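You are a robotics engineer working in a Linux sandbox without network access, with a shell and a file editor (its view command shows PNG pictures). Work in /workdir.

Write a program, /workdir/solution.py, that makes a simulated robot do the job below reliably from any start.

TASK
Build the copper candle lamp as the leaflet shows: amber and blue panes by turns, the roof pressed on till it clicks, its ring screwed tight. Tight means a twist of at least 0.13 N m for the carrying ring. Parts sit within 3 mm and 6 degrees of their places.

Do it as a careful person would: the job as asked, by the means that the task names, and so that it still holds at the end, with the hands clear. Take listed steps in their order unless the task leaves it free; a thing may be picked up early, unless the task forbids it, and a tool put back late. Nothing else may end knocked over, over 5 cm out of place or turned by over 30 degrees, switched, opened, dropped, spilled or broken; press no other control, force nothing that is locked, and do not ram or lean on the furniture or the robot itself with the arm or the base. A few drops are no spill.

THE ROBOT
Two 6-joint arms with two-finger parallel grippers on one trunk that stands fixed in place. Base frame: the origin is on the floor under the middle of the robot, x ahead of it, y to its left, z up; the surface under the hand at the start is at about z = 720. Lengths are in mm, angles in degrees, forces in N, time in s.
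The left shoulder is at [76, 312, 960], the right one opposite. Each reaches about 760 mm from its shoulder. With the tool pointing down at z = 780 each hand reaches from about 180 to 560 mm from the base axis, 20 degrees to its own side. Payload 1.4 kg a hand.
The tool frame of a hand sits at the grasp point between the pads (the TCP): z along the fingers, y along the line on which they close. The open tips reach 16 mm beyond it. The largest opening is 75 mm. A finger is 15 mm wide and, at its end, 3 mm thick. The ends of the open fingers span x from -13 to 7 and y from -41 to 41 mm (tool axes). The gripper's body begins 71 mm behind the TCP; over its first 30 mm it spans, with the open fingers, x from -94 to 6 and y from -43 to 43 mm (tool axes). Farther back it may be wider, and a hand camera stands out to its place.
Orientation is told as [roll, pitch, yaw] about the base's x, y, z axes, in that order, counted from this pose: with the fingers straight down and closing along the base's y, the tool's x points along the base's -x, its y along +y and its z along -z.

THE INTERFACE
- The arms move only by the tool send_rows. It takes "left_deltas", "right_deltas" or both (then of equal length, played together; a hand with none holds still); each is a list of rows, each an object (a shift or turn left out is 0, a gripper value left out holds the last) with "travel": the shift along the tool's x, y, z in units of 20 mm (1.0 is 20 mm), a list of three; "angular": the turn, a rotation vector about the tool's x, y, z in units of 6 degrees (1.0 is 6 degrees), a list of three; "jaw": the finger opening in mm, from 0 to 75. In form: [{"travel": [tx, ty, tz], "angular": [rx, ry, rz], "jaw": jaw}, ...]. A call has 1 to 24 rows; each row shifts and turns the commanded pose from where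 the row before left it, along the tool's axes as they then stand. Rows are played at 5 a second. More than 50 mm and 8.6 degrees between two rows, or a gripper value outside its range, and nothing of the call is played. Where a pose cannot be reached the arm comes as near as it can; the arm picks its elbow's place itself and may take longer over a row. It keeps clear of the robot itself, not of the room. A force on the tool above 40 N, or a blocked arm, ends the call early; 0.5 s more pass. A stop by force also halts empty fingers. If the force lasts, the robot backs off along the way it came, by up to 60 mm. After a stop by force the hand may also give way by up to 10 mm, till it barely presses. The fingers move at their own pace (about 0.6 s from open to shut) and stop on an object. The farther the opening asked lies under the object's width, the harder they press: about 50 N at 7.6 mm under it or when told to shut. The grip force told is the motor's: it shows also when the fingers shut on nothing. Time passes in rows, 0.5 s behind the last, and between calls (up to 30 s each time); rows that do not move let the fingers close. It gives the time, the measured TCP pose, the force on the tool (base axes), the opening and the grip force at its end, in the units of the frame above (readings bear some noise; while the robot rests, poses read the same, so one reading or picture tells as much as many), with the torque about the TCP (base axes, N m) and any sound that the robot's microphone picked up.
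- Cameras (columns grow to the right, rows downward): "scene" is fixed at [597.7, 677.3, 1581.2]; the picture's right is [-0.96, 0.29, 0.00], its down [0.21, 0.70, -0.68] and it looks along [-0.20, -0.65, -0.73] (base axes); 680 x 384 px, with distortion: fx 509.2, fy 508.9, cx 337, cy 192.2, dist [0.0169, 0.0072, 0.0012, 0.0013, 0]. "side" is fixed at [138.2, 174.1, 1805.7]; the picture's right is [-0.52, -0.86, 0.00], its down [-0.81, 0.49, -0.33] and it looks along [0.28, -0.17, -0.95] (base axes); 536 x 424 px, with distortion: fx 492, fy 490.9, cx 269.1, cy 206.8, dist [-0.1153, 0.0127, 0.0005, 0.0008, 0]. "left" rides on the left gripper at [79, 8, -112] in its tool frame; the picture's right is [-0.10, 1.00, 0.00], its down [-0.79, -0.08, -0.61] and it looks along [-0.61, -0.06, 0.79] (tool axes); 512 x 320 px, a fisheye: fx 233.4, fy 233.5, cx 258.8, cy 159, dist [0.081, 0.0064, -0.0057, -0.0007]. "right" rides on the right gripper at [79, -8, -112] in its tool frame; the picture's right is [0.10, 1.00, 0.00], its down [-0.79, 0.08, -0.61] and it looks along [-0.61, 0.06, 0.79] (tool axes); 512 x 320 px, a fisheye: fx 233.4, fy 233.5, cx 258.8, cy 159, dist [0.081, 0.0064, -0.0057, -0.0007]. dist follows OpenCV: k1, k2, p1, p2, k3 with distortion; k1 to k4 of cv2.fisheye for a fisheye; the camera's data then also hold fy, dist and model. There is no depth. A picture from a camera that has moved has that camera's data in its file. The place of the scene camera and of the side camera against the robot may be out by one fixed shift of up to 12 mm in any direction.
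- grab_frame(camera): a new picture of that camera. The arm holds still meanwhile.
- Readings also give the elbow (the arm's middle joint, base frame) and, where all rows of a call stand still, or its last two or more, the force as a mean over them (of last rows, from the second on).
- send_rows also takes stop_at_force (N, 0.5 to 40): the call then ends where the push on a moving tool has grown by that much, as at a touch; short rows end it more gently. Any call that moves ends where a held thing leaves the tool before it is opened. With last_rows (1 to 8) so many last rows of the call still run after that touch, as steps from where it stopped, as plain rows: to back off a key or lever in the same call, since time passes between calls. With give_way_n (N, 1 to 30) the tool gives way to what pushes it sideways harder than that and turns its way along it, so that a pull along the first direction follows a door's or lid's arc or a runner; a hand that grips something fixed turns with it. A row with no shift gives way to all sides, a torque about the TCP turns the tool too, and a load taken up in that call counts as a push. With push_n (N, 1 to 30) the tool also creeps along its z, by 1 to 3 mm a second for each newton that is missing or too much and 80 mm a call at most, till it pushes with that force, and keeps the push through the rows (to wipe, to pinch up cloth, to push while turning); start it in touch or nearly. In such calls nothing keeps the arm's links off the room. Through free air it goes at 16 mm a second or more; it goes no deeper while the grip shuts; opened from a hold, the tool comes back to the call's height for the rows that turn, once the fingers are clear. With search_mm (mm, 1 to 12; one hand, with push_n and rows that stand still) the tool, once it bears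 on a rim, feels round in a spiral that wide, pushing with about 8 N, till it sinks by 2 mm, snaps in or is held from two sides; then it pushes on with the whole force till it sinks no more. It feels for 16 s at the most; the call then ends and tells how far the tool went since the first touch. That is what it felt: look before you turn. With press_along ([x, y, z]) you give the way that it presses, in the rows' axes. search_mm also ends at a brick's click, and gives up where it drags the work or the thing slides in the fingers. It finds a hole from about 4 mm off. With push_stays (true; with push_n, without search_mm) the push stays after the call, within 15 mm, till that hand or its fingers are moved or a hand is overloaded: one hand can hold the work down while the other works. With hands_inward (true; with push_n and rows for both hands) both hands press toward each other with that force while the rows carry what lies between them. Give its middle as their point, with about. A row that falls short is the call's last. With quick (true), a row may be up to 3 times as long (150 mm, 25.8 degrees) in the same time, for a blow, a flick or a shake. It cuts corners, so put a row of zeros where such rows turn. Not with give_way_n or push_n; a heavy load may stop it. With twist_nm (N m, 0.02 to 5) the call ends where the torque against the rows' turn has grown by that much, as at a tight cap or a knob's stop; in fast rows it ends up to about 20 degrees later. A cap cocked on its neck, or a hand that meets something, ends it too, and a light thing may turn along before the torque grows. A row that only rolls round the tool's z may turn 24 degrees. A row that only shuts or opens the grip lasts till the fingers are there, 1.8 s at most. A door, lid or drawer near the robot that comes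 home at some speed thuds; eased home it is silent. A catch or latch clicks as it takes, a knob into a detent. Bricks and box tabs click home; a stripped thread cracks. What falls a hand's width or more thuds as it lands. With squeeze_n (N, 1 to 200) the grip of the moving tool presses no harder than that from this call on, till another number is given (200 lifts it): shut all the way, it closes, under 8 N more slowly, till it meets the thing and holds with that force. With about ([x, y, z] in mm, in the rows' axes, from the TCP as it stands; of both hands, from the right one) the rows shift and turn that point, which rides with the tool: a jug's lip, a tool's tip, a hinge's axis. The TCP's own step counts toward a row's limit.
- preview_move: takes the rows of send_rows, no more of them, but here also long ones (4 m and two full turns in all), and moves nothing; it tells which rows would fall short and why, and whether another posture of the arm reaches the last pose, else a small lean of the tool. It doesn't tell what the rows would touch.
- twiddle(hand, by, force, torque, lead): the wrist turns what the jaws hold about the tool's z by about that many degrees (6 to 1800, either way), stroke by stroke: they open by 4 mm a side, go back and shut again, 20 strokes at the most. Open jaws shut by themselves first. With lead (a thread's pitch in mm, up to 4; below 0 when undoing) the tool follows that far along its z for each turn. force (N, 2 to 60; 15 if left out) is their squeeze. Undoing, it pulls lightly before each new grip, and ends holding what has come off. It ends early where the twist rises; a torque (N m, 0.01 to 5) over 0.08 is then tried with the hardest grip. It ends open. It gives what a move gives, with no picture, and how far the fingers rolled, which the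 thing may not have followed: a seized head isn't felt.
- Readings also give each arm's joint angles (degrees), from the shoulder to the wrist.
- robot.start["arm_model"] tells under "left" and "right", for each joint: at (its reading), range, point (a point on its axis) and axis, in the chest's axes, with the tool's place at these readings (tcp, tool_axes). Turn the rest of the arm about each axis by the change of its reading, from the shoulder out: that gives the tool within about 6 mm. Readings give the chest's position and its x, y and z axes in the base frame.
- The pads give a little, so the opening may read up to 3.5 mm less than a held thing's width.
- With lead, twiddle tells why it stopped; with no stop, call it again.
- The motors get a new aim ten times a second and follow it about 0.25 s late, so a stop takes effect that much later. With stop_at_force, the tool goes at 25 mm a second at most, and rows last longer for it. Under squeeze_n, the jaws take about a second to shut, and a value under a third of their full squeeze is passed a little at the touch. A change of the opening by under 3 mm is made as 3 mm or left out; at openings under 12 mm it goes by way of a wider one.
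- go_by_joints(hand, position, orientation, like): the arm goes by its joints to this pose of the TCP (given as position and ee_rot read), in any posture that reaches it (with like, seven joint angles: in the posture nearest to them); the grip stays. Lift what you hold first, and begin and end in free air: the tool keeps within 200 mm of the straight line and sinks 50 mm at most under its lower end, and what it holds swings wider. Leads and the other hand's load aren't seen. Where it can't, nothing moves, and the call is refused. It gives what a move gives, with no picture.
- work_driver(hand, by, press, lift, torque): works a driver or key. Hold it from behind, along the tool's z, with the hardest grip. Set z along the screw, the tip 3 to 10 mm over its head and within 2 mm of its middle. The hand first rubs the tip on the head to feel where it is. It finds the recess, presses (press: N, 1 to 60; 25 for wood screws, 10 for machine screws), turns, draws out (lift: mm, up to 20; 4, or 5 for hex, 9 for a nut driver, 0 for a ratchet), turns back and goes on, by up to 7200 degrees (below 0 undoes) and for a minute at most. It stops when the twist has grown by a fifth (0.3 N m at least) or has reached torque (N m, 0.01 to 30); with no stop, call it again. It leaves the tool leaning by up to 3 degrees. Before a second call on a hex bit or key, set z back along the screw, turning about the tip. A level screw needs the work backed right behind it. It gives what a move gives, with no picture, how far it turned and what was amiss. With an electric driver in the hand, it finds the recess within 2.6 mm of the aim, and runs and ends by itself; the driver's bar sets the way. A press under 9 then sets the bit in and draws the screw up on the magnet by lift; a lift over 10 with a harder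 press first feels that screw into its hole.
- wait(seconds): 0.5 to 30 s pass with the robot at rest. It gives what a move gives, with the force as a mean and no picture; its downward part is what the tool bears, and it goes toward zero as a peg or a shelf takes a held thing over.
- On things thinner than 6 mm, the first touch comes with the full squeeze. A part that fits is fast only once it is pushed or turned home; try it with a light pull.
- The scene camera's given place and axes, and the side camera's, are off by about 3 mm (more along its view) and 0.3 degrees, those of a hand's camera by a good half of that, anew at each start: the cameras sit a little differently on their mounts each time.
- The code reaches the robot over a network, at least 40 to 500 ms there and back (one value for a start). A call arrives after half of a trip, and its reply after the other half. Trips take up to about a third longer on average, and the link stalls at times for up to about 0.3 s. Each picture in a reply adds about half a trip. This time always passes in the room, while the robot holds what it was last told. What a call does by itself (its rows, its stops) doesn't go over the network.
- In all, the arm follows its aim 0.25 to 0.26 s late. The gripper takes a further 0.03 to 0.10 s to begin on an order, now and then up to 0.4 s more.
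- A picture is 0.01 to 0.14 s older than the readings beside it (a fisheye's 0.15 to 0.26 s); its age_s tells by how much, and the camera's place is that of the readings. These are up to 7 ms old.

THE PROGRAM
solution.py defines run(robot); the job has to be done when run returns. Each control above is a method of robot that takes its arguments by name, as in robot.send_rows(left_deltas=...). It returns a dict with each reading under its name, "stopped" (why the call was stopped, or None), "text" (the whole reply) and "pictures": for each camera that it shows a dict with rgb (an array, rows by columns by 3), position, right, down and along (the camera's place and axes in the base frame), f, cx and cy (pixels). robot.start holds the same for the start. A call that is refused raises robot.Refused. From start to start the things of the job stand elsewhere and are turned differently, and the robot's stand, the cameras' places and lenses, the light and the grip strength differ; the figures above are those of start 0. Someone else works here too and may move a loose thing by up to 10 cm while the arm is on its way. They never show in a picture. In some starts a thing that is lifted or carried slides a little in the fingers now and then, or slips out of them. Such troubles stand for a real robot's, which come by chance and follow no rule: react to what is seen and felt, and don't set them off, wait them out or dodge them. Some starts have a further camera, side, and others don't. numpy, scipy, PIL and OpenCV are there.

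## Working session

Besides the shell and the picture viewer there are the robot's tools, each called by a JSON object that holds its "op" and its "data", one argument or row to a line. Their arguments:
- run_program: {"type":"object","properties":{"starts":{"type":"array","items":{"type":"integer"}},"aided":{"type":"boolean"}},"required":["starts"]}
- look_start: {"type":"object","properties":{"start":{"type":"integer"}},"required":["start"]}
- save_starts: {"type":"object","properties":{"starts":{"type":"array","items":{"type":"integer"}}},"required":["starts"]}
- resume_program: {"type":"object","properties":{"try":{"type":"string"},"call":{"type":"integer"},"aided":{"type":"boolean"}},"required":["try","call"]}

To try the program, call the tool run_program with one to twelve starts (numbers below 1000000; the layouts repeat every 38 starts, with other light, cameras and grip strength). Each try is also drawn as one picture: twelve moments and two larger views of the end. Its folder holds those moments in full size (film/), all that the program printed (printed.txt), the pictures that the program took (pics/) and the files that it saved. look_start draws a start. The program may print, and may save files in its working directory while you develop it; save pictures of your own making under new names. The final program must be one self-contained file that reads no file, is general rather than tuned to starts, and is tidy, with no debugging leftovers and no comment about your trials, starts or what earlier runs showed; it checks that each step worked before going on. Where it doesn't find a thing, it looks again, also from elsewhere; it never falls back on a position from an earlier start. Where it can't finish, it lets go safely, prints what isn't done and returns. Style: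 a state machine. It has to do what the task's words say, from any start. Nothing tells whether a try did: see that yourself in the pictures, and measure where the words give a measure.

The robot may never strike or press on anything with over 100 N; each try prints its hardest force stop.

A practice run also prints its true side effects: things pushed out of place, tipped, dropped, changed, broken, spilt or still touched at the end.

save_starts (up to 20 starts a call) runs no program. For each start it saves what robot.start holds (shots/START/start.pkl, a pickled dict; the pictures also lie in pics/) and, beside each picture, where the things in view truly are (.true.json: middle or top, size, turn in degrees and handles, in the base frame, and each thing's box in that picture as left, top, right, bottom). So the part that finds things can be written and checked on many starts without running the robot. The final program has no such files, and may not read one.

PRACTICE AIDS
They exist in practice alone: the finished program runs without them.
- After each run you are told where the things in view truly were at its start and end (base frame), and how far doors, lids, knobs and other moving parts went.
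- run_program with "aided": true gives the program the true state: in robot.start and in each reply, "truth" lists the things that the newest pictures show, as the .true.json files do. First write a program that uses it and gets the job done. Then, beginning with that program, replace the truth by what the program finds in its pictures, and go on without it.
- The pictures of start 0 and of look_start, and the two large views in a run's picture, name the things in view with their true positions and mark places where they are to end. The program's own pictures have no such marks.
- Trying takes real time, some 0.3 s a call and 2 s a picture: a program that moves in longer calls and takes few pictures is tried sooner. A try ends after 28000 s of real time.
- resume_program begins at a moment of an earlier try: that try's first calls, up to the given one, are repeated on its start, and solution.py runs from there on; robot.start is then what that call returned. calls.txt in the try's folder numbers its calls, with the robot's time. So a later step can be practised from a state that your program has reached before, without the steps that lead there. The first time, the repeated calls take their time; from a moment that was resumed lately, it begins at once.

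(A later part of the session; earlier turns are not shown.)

```bash
cd /workdir; ls; wc -l src/*.py; cat src/a_geometry.py
```

```text
__pycache__
build.sh
dbg.py
dev.py
lamp.py
lay.py
lg.sh
mont.py
pics
proxy.py
runs
shots
sim0.py
solution.py
src
start0
t1.py
t10.py
t11.py
t12.py
t13.py
t2.py
t3.py
t4.py
t5.py
t6.py
t7.py
t8.py
t9.py
tmp
vis.py
  231 src/a_geometry.py
  180 src/b_shapes.py
  199 src/c_vision.py
  242 src/d_motion.py
  124 src/e_job.py
  976 total
"""Builds the copper candle lamp: frame, holder, candle, panes, roof, carrying ring.

The parts are found and measured by fitting their outlines to the hand cameras' pictures.
Every look at the frame also refines the arms' calibration.  Lengths are in mm, angles in
degrees; poses are 4 x 4 matrices in the base frame unless their name says otherwise.
"""
import copy
import itertools

import cv2
import numpy as np
from scipy.spatial.distance import cdist
from scipy.spatial.transform import Rotation

TABLE = 720.0
UP = np.array([0.0, 0.0, 1.0])


class Trouble(Exception):
    """A step did not go as it should."""


# ---------------------------------------------------------------- geometry

def pose(rotation=None, at=(0, 0, 0)):
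    matrix = np.eye(4)
    if rotation is not None:
        matrix[:3, :3] = rotation
    matrix[:3, 3] = at
    return matrix


def shift(x=0.0, y=0.0, z=0.0):
    return pose(at=(x, y, z))


def turn(x=0.0, y=0.0, z=0.0):
    return pose(cv2.Rodrigues(np.radians([float(x), float(y), float(z)]))[0])


def inverse(matrix):
    return pose(matrix[:3, :3].T, -matrix[:3, :3].T @ matrix[:3, 3])


def apply(matrix, points):
    return np.asarray(points, float) @ matrix[:3, :3].T + matrix[:3, 3]


def turn_vector(matrix):
    return Rotation.from_matrix(matrix[:3, :3]).as_rotvec(degrees=True)


def turn_about(point, vector):
    return shift(*point) @ turn(*vector) @ shift(*-np.asarray(point, float))


def gap(a, b):
    """Distance and angle between two poses."""
    cosine = (np.sum(a[:3, :3] * b[:3, :3]) - 1) / 2
    return np.linalg.norm(a[:3, 3] - b[:3, 3]), np.degrees(np.arccos(np.clip(cosine, -1, 1)))


def between(a, b, share):
    rotation = a @ turn(*turn_vector(inverse(a) @ b) * share)
    return pose(rotation[:3, :3], a[:3, 3] + share * (b[:3, 3] - a[:3, 3]))


def bearing(vector):
    return np.degrees(np.arctan2(vector[1], vector[0]))


def tilt(matrix):
    return np.degrees(np.arccos(np.clip(matrix[2, 2], -1, 1)))


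def wrap(angle, period=360.0):
    return (angle + period / 2) % period - period / 2


def unit(vector):
    return vector / (np.linalg.norm(vector, axis=-1, keepdims=True) + 1e-9)


def ramp(value, zero, one):
    return np.clip((value - zero) / (one - zero), 0, 1)


def tool_pose(at, yaw, lean):
    """Fingers down, then leant so that they point toward the bearing yaw."""
    return shift(*at) @ turn(z=yaw) @ turn(y=180 - lean)


# ---------------------------------------------------------------- arm kinematics

SHOULDER = {"left": np.array([60.0, 300.0, 960.0]), "right": np.array([60.0, -300.0, 960.0])}
SHOULDER_OFFSET, UPPER_ARM, FOREARM, FOREARM_BEND, WRIST_LINK = 20.0, 264.0, 252.25, 13.76, 74.0
WRIST_IN_TOOL = np.array([-44.0, 0.0, -166.3])
HEADING_PLAY = 0.13
JOINT_LOW = np.array([-148.0, -88.0, 24.0, -88.0, -88.0, -118.0])
JOINT_HIGH = np.array([148.0, 118.0, 175.0, 88.0, 88.0, 118.0])


def arm_chain(side, joints):
    """Shoulder, elbow and both wrist points, and the tool's pose."""
    heading, upper, elbow, pitch, sideways, roll = np.radians(joints)
    out = np.array([np.cos(heading), np.sin(heading), 0.0])
    across = np.array([-out[1], out[0], 0.0])
    slope = upper + elbow + pitch
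    angles = np.array([np.pi / 2, upper, upper + elbow - np.radians(FOREARM_BEND), slope])
    ways = np.outer(np.sin(angles), out) + np.outer(np.cos(angles), UP)
    lengths = np.array([[SHOULDER_OFFSET], [UPPER_ARM], [FOREARM], [WRIST_LINK]])
    points = SHOULDER[side] + np.cumsum(lengths * ways, axis=0)
    z = np.cos(sideways) * ways[3] + np.sin(sideways) * across
    x0 = np.cos(slope) * out - np.sin(slope) * UP
    y0 = np.cos(sideways) * across - np.sin(sideways) * ways[3]
    axes = np.array([np.cos(roll) * x0 + np.sin(roll) * y0, np.cos(roll) * y0 - np.sin(roll) * x0, z]).T
    return points, pose(axes, points[3] - axes @ WRIST_IN_TOOL)


def forward(side, joints):
    return arm_chain(side, joints)[1]


def solve_joints(side, tool):
    """Joint angles for a tool pose; a pose out of reach gives a straight elbow."""
    wrist = apply(tool, WRIST_IN_TOOL) - SHOULDER[side]
    heading = np.arctan2(wrist[1], wrist[0])
    out = np.array([np.cos(heading), np.sin(heading), 0.0])
    across = np.array([-out[1], out[0], 0.0])
    x, z = tool[:3, 0], tool[:3, 2]
    slope = np.arctan2(z @ out, z[2]) % (2 * np.pi)
    sideways = np.arcsin(np.clip(z @ across, -1, 1))
    far = wrist @ out - SHOULDER_OFFSET - WRIST_LINK * np.sin(slope)
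    high = wrist[2] - WRIST_LINK * np.cos(slope)
    span = np.hypot(far, high)
    cosine = (UPPER_ARM ** 2 + span ** 2 - FOREARM ** 2) / (2 * UPPER_ARM * span)
    upper = np.arctan2(far, high) - np.arccos(np.clip(cosine, -1, 1))
    fore = np.arctan2(far - UPPER_ARM * np.sin(upper), high - UPPER_ARM * np.cos(upper))
    elbow = fore - upper + np.radians(FOREARM_BEND)
    x0 = np.cos(slope) * out - np.sin(slope) * UP
    y0 = np.cos(sideways) * across - np.sin(sideways) * (np.sin(slope) * out + np.cos(slope) * UP)
    return np.degrees([heading, upper, elbow, slope - upper - elbow, sideways, np.arctan2(x @ y0, x @ x0)])


def joint_margin(joints):
    return min((joints - JOINT_LOW).min(), (JOINT_HIGH - joints).min())


def sag(joints):
    """How far the wrist joints yield under the hand's own weight."""
    slope, sideways = np.radians([joints[1:4].sum(), joints[4]])
    return np.array([0, 0, 0, 1.1 * np.sin(slope), -1.0 * np.sin(sideways), 0])


def read_pose(reply, side):
    axes = Rotation.from_euler("xyz", reply[side + "_ee_rot"], degrees=True).as_matrix()
    return pose(axes @ np.diag([-1.0, 1.0, -1.0]), reply[side + "_position"])


def picture_pose(picture):
    u, _, vt = np.linalg.svd(np.array([picture["right"], picture["down"], picture["along"]]).T)
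    return pose(u @ vt, picture["position"])


class Calibration:
    """Kalman filter over each arm's joint offsets and camera mount, and the frame's place."""

    ARM_SPREAD = [0.5, 0.7, 0.7, 2.8, 0.7, 2.6, 0.2, 0.2, 0.2, 1.2, 1.2, 1.5]
    ARM_NOISE = [0.2, 0.2, 0.2, 0.9, 0.9, 0.9]
    FIRST = {"left": 0, "right": 12}
    PLACE = slice(24, 27)

    def __init__(self, start):
        self.state, self.known = np.zeros(27), set()
        self.covariance = np.diag(np.square(self.ARM_SPREAD * 2 + [100.0] * 3))
        self.given_mount = {side: inverse(read_pose(start, side)) @ picture_pose(start["pictures"][side])
                            for side in SHOULDER}

    def errors(self, side, state=None):
        return (self.state if state is None else state)[self.FIRST[side]:][:12]

    def tool(self, side, joints, state=None):
        return forward(side, joints + self.errors(side, state)[:6] + sag(joints))

    def joints_for(self, side, tool):
        joints = solve_joints(side, tool) - self.errors(side)[:6]
        return joints - sag(joints)

    def mount(self, side, state=None):
        errors = self.errors(side, state)
        return shift(*errors[9:]) @ self.given_mount[side] @ turn(*errors[6:9])

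    def frame(self, state=None):
        x, y, yaw = (self.state if state is None else state)[self.PLACE]
        return shift(x, y, TABLE) @ turn(z=yaw)

    def loosen_frame(self, spread, new_pose=None):
        self.covariance[self.PLACE, self.PLACE] += np.eye(3) * spread ** 2
        if new_pose is not None:
            self.state[self.PLACE] = new_pose[0, 3], new_pose[1, 3], bearing(new_pose[:3, 0])

    def learn(self, view, sighting):
        """Takes in a free fit of the frame; tells whether it agreed with what is known."""
        seen = inverse(view.camera) @ sighting.pose
        seen = seen @ turn(z=60 * round((self.state[26] - bearing(sighting.pose[:3, 0])) / 60))
        middle = FRAME.centre

        def misfit(state):
            placed = self.tool(view.side, view.joints, state) @ self.mount(view.side, state) @ seen
            frame = self.frame(state)
            return np.r_[turn_vector(placed @ inverse(frame)), apply(placed, middle) - apply(frame, middle)]

        lever = np.eye(6)
        lever[3:, :3] = np.cross(np.eye(3), apply(sighting.pose, middle) - view.tool[:3, 3]).T * np.pi / 180
        noise = sighting.covariance + lever @ np.diag(np.square(self.ARM_NOISE)) @ lever.T
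        state = self.state
        for _ in range(2):
            residual = misfit(state)
            slope = np.array([misfit(state + step) - residual for step in np.eye(27) * 1e-3]).T * 1e3
            surprise = residual + slope @ (self.state - state)
            weight = np.linalg.inv(slope @ self.covariance @ slope.T + noise)
            gain = self.covariance @ slope.T @ weight
            state = self.state - gain @ surprise
        if surprise @ weight @ surprise > 40:
            return False
        self.state = state
        self.known.add(view.side)
        self.covariance -= gain @ slope @ self.covariance
        return True
```

```bash
cd /workdir; cat src/b_shapes.py src/c_vision.py
```

```text
# ---------------------------------------------------------------- colours

def hue_saturation_value(image):
    return cv2.split(cv2.cvtColor(np.ascontiguousarray(image, np.float32), cv2.COLOR_RGB2HSV))


def copper(image):
    hue, saturation, value = hue_saturation_value(image)
    hue = wrap(hue)
    return ramp(hue, -8, 2) * ramp(hue, 29, 23) * ramp(saturation, 0.2, 0.4) * ramp(value, 0.05, 0.12)


def brass(image):
    hue, saturation, value = hue_saturation_value(image)
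    return ramp(hue, 26, 34) * ramp(hue, 62, 54) * ramp(saturation, 0.3, 0.55) * ramp(value, 0.05, 0.12)


def wax(image):
    red, green, blue_ = np.moveaxis(image, -1, 0) + 0.02
    yellow = np.log((red + 2 * green) / (3 * blue_))
    likeness = ramp(yellow, 0.015, 0.1) + ramp(green, 1.06, 1.25) * ramp(yellow, -0.02, 0.03)
    return np.minimum(likeness, 1) * ramp(yellow, 0.36, 0.26) * ramp(green, 0.5, 0.65) * ramp(red / green, 1.3, 1.2)


def amber(image):
    return ramp(image[..., 1] - image[..., 2], -0.6, 0.6) * 2 - 1


def blue(image):
    return -amber(image)


def gripper_black(image):
    _, saturation, value = hue_saturation_value(image)
    return ramp(value, 0.62, 0.45) * np.maximum(ramp(saturation, 0.4, 0.3), ramp(value, 0.12, 0.05))


# ---------------------------------------------------------------- shapes of the parts

def disc(radius, z, corners=24):
    angles = np.arange(corners) * 2 * np.pi / corners
    return np.c_[radius * np.cos(angles), radius * np.sin(angles), np.full(corners, z)]


def lathed(*profile):
    return np.vstack([disc(radius, z) for radius, z in profile])


def hexagonal(*profile):
    return np.vstack([disc(apothem / np.cos(np.pi / 6), z, 6) for apothem, z in profile])


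def lattice(xs, ys, zs):
    return np.array(list(itertools.product(xs, ys, zs)), float)


def cylinder(radius, low, high, x=0.0, y=0.0):
    return [x, y, (low + high) / 2, 0, 0, (high - low) / 2, radius]


def block(xs, ys, zs):
    return [*np.mean([xs, ys, zs], axis=1), *np.ptp([xs, ys, zs], axis=1) / 2, 0]


def solid_distances(local, solids):
    """Signed distances of points (solid, point, xyz) to boxes with rounded upright edges."""
    beyond = np.abs(local - solids[:, None, :3]) - solids[:, None, 3:6]
    x, y, z = beyond[..., 0], beyond[..., 1], beyond[..., 2]
    flat = np.hypot(np.maximum(x, 0), np.maximum(y, 0)) + np.minimum(np.maximum(x, y), 0) - solids[:, None, 6]
    return np.hypot(np.maximum(flat, 0), np.maximum(z, 0)) + np.minimum(np.maximum(flat, z), 0)


class Shape:
    """A part as convex pieces (for its outline) and as solids (for keeping clear of it).

    rests are the ways in which it can lie on the table, each with its period in yaw.
    core are points inside it; halo are points in the free air beside it.
    """

    def __init__(self, colour, pieces, solids, rests=(), core=(UP,), halo=(UP,)):
        self.colour, self.pieces, self.solids, self.rests = colour, pieces, np.array(solids, float), rests
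        self.core, self.halo = np.vstack(core), np.vstack(halo)
        corners = np.vstack(pieces)
        self.centre = (corners.min(0) + corners.max(0)) / 2
        self.height = corners[:, 2].max()
        self.hull = corners[np.unique(np.round(corners / 6), axis=0, return_index=True)[1]]


POST_RADIUS, POST_TOP, SLOT_APOTHEM, FLOOR_HEIGHT = 60.4, 119.7, 53.6, 20.0
HOLDER_HEIGHT, CANDLE_HEIGHT, EAVE_HEIGHT, KNOB_TOP, STUD_TOP = 46.0, 56.0, 8.0, 81.0, 91.0
EYE_CENTRE, EYE_RADIUS, EYE_WIRE, COLLAR_HEIGHT = 31.0, 16.7, 2.8, 12.0
PANE_WIDTH, PANE_HEIGHT, RACK_FLOOR, RACK_TOP = 53.0, 98.0, 8.0, 24.0
STANDING = np.eye(4)


def frame_shape():
    section = [(66.5, 0), (61.2, 9.2), (54.2, 5.2), (54.2, -5.2), (61.2, -9.2)]
    post = np.array([(x, y, z) for x, y in section for z in (5, POST_TOP)])
    pieces = [hexagonal((68, 0), (68, 3.8), (58.5, 16)), hexagonal((55.7, 1), (55.7, 32))]
    pieces += [apply(turn(z=60 * k), post) for k in range(6)]
    solids = [cylinder(76, 0, 12), cylinder(65, 0, 32)]
    solids += [cylinder(9, 0, POST_TOP, x, y) for x, y, _ in disc(POST_RADIUS, 0, 6)]
    core = [disc(POST_RADIUS, z, 6) for z in (48, 72, 96, 112)] + [disc(60, 8, 12), disc(25, 16, 6)]
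    halo = [disc(92, 0, 18)] + [apply(turn(z=30), disc(64, z, 6)) for z in (96, 112)]
    return Shape(copper, pieces, solids, [(STANDING, 60)], core, halo)


def roof_shape():
    eave = EAVE_HEIGHT
    pieces = [hexagonal((69, eave), (46.6, eave + 15.5)),
              hexagonal((46.6, eave), (46.6, eave + 24.2), (34.6, eave + 39.8), (7.7, eave + 56.9)),
              lathed((13, 50), (13, KNOB_TOP))]
    solids = [cylinder(78, 0, 14), cylinder(62, 0, 24), cylinder(50, 0, 40), cylinder(34, 0, 54),
              cylinder(13, 0, KNOB_TOP), cylinder(3, 0, STUD_TOP)]
    core = [disc(70, eave, 6), disc(58, 16, 12), disc(40, 32, 6), disc(20, 48, 6), disc(4, 72, 3)]
    halo = [apply(turn(z=30), disc(79, eave, 6)), disc(90, eave, 18)]
    return Shape(copper, pieces, solids, [(STANDING, 60)], core, halo)


def holder_shape():
    pieces = [lathed((19, 0), (19, 7), (6.5, 13)), lathed((6.5, 7), (6.5, 25)), lathed((15, 23.5), (15, HOLDER_HEIGHT))]
    lying = shift(z=19) @ turn(y=96)
    core = [disc(13, 4, 6), disc(10, 28, 4), disc(11, 40, 6)]
    return Shape(brass, pieces, [cylinder(19, 0, 12), cylinder(15, 0, HOLDER_HEIGHT)], [(STANDING, 1), (lying, 360)],
                 core, [disc(30, 0, 10), disc(26, 44, 10), disc(1, 60, 2)])


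def candle_shape():
    lying = shift(z=11) @ turn(y=90)
    core = [disc(5, z, 4) for z in (8, 20, 32, 48)]
    halo = [disc(20, z, 8) for z in (0, 28, 56)] + [disc(1, 76, 2)]
    return Shape(wax, [lathed((11, 0), (11, CANDLE_HEIGHT))], [cylinder(11, 0, 61)], [(STANDING, 1), (lying, 180)],
                 core, halo)


def ring_shape():
    def circle(radius, corners):
        return apply(shift(z=EYE_CENTRE) @ turn(x=90), disc(radius, 0, corners))

    wire = apply(shift(x=EYE_RADIUS) @ turn(x=90), disc(EYE_WIRE, 0, 10))
    link = np.vstack([wire, apply(turn(z=20), wire)])
    pieces = [lathed((11, 0), (11, COLLAR_HEIGHT))]
    pieces += [apply(shift(z=EYE_CENTRE) @ turn(x=90) @ turn(z=20 * k), link) for k in range(18)]
    solids = [cylinder(11, 0, COLLAR_HEIGHT), block((-19, 19), (-3, 3), (COLLAR_HEIGHT, 50))]
    lying = shift(z=13.2) @ turn(x=102)
    core = [circle(EYE_RADIUS, 12), disc(6, 3, 4), disc(6, 9, 4)]
    halo = [circle(5, 6), circle(27, 12)[:7], lattice((-19, 19), (0,), (0, 6)), lattice((-6, 6), (0,), (-10,))]
    return Shape(brass, pieces, solids, [(lying, 360), (STANDING, 180)], core, halo)


def pane_shape(colour):
    half = PANE_WIDTH / 2
    sheet = lattice((-1.5, 1.5), (-half, half), (0, PANE_HEIGHT))
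    lying = shift(z=1.5) @ turn(y=90)
    core = [lattice((0,), (-21, 0, 21), (24, 48, 72, 90))]
    halo = [lattice((0,), (-33, 33), (24, 48, 72, 90)), lattice((0,), (-21, 0, 21), (106,))]
    shape = Shape(colour, [sheet], [block((-1.5, 1.5), (-half, half), (0, PANE_HEIGHT))],
                  [(shift(z=RACK_FLOOR), 180), (lying, 180)], core, halo)
    shape.hull = lattice((0,), np.linspace(-half, half, 5), np.linspace(0, PANE_HEIGHT, 6))
    return shape


FRAME, ROOF, HOLDER, CANDLE, RING = frame_shape(), roof_shape(), holder_shape(), candle_shape(), ring_shape()
PANE = {"amber": pane_shape(amber), "blue": pane_shape(blue)}
RACK_SLOTS = {"blue": [shift(50 * row, 43 * column, RACK_FLOOR) for row, column in ((-1, 1), (0, -1), (1, 1))],
              "amber": [shift(50 * row, 43 * column, RACK_FLOOR) for row, column in ((-1, -1), (0, 1), (1, -1))]}


def filled_rack_shape():
    """The rack is recognised by the three blue panes in it."""
    pane, slots = PANE["blue"], RACK_SLOTS["blue"]
    sheet = lattice((-1.5, 1.5), (-PANE_WIDTH / 2, PANE_WIDTH / 2), (RACK_TOP - RACK_FLOOR, PANE_HEIGHT))
    return Shape(blue, [apply(slot, sheet) for slot in slots], [], [(STANDING, 360)],
                 [apply(slot, pane.core) for slot in slots], [apply(slot, pane.halo) for slot in slots])


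FILLED_RACK = filled_rack_shape()
RACK = Shape(None, [lattice((-70, 70), (-85, 85), (0, RACK_TOP))], [block((-70, 70), (-85, 85), (0, RACK_TOP))])


# ---------------------------------------------------------------- seeing

EDGE_BIAS = 0.3
ON_TABLE = (0.4, 0.4, 15, 15, 15, 1.2)
FREE = (8, 8, 8, 30, 30, 30)


def sample(image, pixels, border=cv2.BORDER_REPLICATE):
    pixels = pixels.astype(np.float32)
    return cv2.remap(image, pixels[..., 0], pixels[..., 1], cv2.INTER_LINEAR, borderMode=border)


def local_grey(rgb):
    """The colour that the grey table has in each part of a picture."""
    small = cv2.resize(rgb, None, fx=0.25, fy=0.25, interpolation=cv2.INTER_AREA).astype(np.float32) + 1
    top = small.max(2)
    pale = (top > 80) & (top < 245) & (np.ptp(small, axis=2) < 0.35 * top)
    usual = np.median(small[pale], axis=0) if pale.sum() > 200 else np.full(3, 150, np.float32)
    grey = usual
    for tolerance, blur in ((0.2, 14), (0.12, 8), (0.07, 6), (0.05, 5)):
        ratio = np.log(small / grey)
        weight = pale * np.exp(-(np.ptp(ratio, axis=2) / tolerance) ** 2 - (ratio.mean(2) / 0.25) ** 2)
        sums = cv2.GaussianBlur(np.dstack([small * weight[..., None], weight]), (0, 0), blur)
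        grey = (sums[..., :3] + 0.02 * grey) / (sums[..., 3:] + 0.02)
    brightness = grey.mean(2, keepdims=True) / usual.mean()
    return cv2.resize(grey * np.clip(brightness, 0.85, 1.25) / brightness, rgb.shape[1::-1])


class View:
    """A hand camera's picture, scaled so that the grey table is 1 in each colour."""

    def __init__(self, side, picture, calibration, play=0.0):
        self.side, self.calibration = side, calibration
        self.focal = np.array([picture["f"], picture["fy"]])
        self.middle = np.array([picture["cx"], picture["cy"]])
        self.distortion = picture["dist"]
        self.joints = solve_joints(side, picture_pose(picture) @ inverse(calibration.given_mount[side]))
        self.joints[0] -= play
        self.image = picture["rgb"].astype(np.float32) / local_grey(picture["rgb"])
        self.unhidden = 1 - cv2.dilate(cv2.medianBlur(gripper_black(self.image), 5), np.ones((3, 3)))

    @property
    def tool(self):
        return self.calibration.tool(self.side, self.joints)

    @property
    def camera(self):
        return self.tool @ self.calibration.mount(self.side)

    def pixels(self, local):
        """Where points given in the camera's own frame show in the picture."""
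        radius = np.hypot(local[..., 0], local[..., 1]) + 1e-9
        angle = np.minimum(np.arctan2(radius, local[..., 2]), 1.4)
        bent = angle * (1 + angle ** 2 * np.polyval(self.distortion[::-1], angle ** 2))
        return local[..., :2] * (bent / radius)[..., None] * self.focal + self.middle

    def without(self, things):
        """The same view, with the places where these things show counted as hidden."""
        mask, to_camera = np.zeros(self.unhidden.shape, np.uint8), inverse(self.camera)
        for thing in things:
            for piece in thing.shape.pieces:
                hull = cv2.convexHull(self.pixels(apply(to_camera @ thing.pose, piece)).astype(np.float32))
                cv2.fillConvexPoly(mask, np.round(hull).astype(np.int32), 1)
        view = copy.copy(self)
        view.unhidden = self.unhidden * (1 - cv2.dilate(mask, np.ones((5, 5))))
        return view

    def shown(self, pixels):
        """How far pixels lie in the picture and clear of the gripper."""
        return sample(self.unhidden, pixels.reshape(-1, 1, 2), cv2.BORDER_CONSTANT)[:, 0]


def silhouette(pieces, step=2.5, focal=466.0):
    """Points on the outline of convex pieces (camera frame), and the outline's direction there."""
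    axis = unit(np.vstack(pieces).mean(0))
    right = unit(np.cross([0, 1, 0], axis))
    facing = np.array([right, np.cross(axis, right), axis]).T

    def flatten(points):
        local = points @ facing
        return np.clip(focal * local[:, :2] / np.maximum(local[:, 2:], 5), -1200, 1200)

    flats = [flatten(piece) for piece in pieces]
    corner = np.vstack(flats).min(0) - 8
    mask = np.zeros((np.vstack(flats).max(0) + 9 - corner).astype(int)[::-1], np.uint8)
    starts, ends = [], []
    for piece, flat in zip(pieces, flats):
        order = cv2.convexHull(flat.astype(np.float32), returnPoints=False)[:, 0]
        cv2.fillConvexPoly(mask, np.round((flat[order] - corner) * 16).astype(np.int32), 1, shift=4)
        starts.append(piece[order])
        ends.append(piece[np.roll(order, -1)])
    starts, ends = np.vstack(starts), np.vstack(ends)
    sides = flatten(ends) - flatten(starts)
    run = np.r_[0, np.cumsum(np.linalg.norm(sides, axis=1))]
    marks = np.arange(step, run[-1], 2 * step)
    side = np.searchsorted(run, marks) - 1
    share = ((marks - run[side]) / np.diff(run)[side])[:, None]
    points = starts[side] + share * (ends - starts)[side]
    outward = unit(sides[side])[:, ::-1] * [1, -1]
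    outer = np.ones(len(points), bool)
    for away in (2, 5):
        column, row = np.round(flatten(points) + away * outward - corner).astype(int).T
        outer &= mask[row, column] == 0
    return points[outer], unit(ends - starts)[side][outer]


def nearest_edges(view, colour, pixels, normals, reach):
    """Offsets along the normals to where the colour ends, and how distinct those edges are."""
    offsets = np.arange(-reach - 2.5, reach + 2.6, 0.5)
    line = pixels[:, None] + offsets[:, None] * normals[:, None]
    along = (normals[:, ::-1] * [1, -1])[:, None]
    profile = (2 * sample(view.image, line) + sample(view.image, line + along) + sample(view.image, line - along)) / 4
    share = colour(profile)
    slope = np.linalg.norm(profile[:, 6:-4] - profile[:, 4:-6], axis=2)
    offsets = offsets[5:-5]
    score = slope * np.clip(share[:, 1:-9] - share[:, 10:], 0, 1) * (1 - gripper_black(profile[:, 10:]))
    score *= np.exp(-0.5 * (offsets / (0.9 * reach)) ** 2)
    rows, peak = np.arange(len(pixels))[:, None], score.argmax(1)
    for _ in range(3):
        peak = np.clip(peak, 1, len(offsets) - 2)
        before, at, after = slope[rows, peak[:, None] + [-1, 0, 1]].T
        summit = offsets[peak] + 0.5 * np.clip(0.5 * (before - after) / np.minimum(before - 2 * at + after, -1e-6), -1, 1)
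        peak = peak + np.argmax([before, at, after], axis=0) - 1
    return summit + EDGE_BIAS, ramp(score.max(1), 0.01, 0.04)


class Sighting:
    """A shape's pose, fitted to its outline in one view, starting from a guess.

    spread tells how sure the guess is: turns about and shifts along the given axes.
    match is the share of the visible outline that lies on an edge; shown, the share that is visible.
    """

    def __init__(self, view, shape, guess, spread, reaches=(6, 4, 3, 2, 2), axes=STANDING):
        self.view, self.shape, self.pose = view, shape, guess
        self.match = self.shown = 0.0
        both = np.kron(np.eye(2), axes[:3, :3])
        prior = both @ np.diag(np.array(spread, float) ** -2) @ both.T
        self.covariance = np.linalg.inv(prior)
        camera, centre, change = view.camera, apply(guess, shape.centre), np.zeros(6)
        for reach in reaches:
            local = inverse(camera) @ self.pose
            points, ways = silhouette([apply(local, piece) for piece in shape.pieces])
            if len(points) < 8:
                return
            pixels = view.pixels(points)
            flow = np.stack([view.pixels(points + step) - pixels for step in np.eye(3) * 0.01], axis=2) * 100
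            normals = unit(np.einsum("nij,nj->ni", flow, ways))[:, ::-1] * [1, -1]
            offsets, distinct = nearest_edges(view, shape.colour, pixels, normals, reach)
            shown = view.shown(pixels + 3 * normals) * view.shown(pixels - normals)
            push = np.einsum("ni,nij->nj", normals, flow) @ camera[:3, :3].T
            slope = np.c_[np.cross(apply(camera, points) - centre - change[3:], push) * np.pi / 180, push]
            step = np.zeros(6)
            for scale in np.maximum(0.5, reach / np.array([2, 4, 6, 8])):
                weight = distinct * shown / (1 + ((offsets - slope @ step) / scale) ** 2) ** 2 / max(scale, 0.7) ** 2
                information = slope.T @ (slope * weight[:, None]) + prior
                step = np.linalg.solve(information, slope.T @ (weight * offsets) - prior @ change)
            change += step
            self.pose = shift(*change[3:]) @ turn_about(centre, change[:3]) @ guess
        self.covariance = np.linalg.inv(information)
        self.pixels, self.on_edge = pixels, distinct * shown * (np.abs(offsets - slope @ step) < 1)
        self.shown = shown.mean()
        self.match = self.on_edge.sum() / (shown.sum() + 5)


def propose(views, shape, rests, low, high, step, count, allowed=None):
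    """The resting poses between two corners of the table that best fill a shape with its colour."""
    pad, layer_height = int(130 / step), 6.0
    xs, ys = (np.arange(a - pad * step, b + pad * step, step) for a, b in zip(low, high))
    floor = np.stack(np.meshgrid(xs, ys, [TABLE], indexing="ij"), axis=-1)[:, :, 0]
    maps = [(view, inverse(view.camera), np.dstack([np.maximum(shape.colour(view.image), 0) * view.unhidden, view.unhidden]))
            for view in views]
    layers = {}

    def filled(points):
        total = 0
        for i, j, k in np.round(points / [step, step, layer_height]).astype(int):
            if k not in layers:
                sums = sum(sample(image, view.pixels(apply(to_camera, floor + UP * k * layer_height)), cv2.BORDER_CONSTANT)
                           for view, to_camera, image in maps)
                layers[k] = (sums[..., 0] + 0.05) / (sums[..., 1] + 0.2)
            total = total + layers[k][pad + i:len(xs) - pad + i, pad + j:len(ys) - pad + j]
        return total / len(points)

    poses = [shift(*-apply(turn(z=yaw) @ rest, shape.centre)[:2]) @ turn(z=yaw) @ rest
             for rest, period in rests for yaw in range(0, period, 10)]
    scores = np.array([filled(apply(each, shape.core)) - filled(apply(each, shape.halo)) for each in poses])
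    spots = floor[pad:-pad, pad:-pad]
    best, which = scores.max(0), scores.argmax(0)
    if allowed:
        best[~allowed(spots.reshape(-1, 3)).reshape(best.shape)] = 0
    found = []
    while len(found) < count and best.max() > 0.08:
        cell = np.unravel_index(best.argmax(), best.shape)
        found.append((best[cell], shift(*spots[cell]) @ poses[which[cell]]))
        best[np.linalg.norm(spots - spots[cell], axis=2) < 20] = 0
    return found
```

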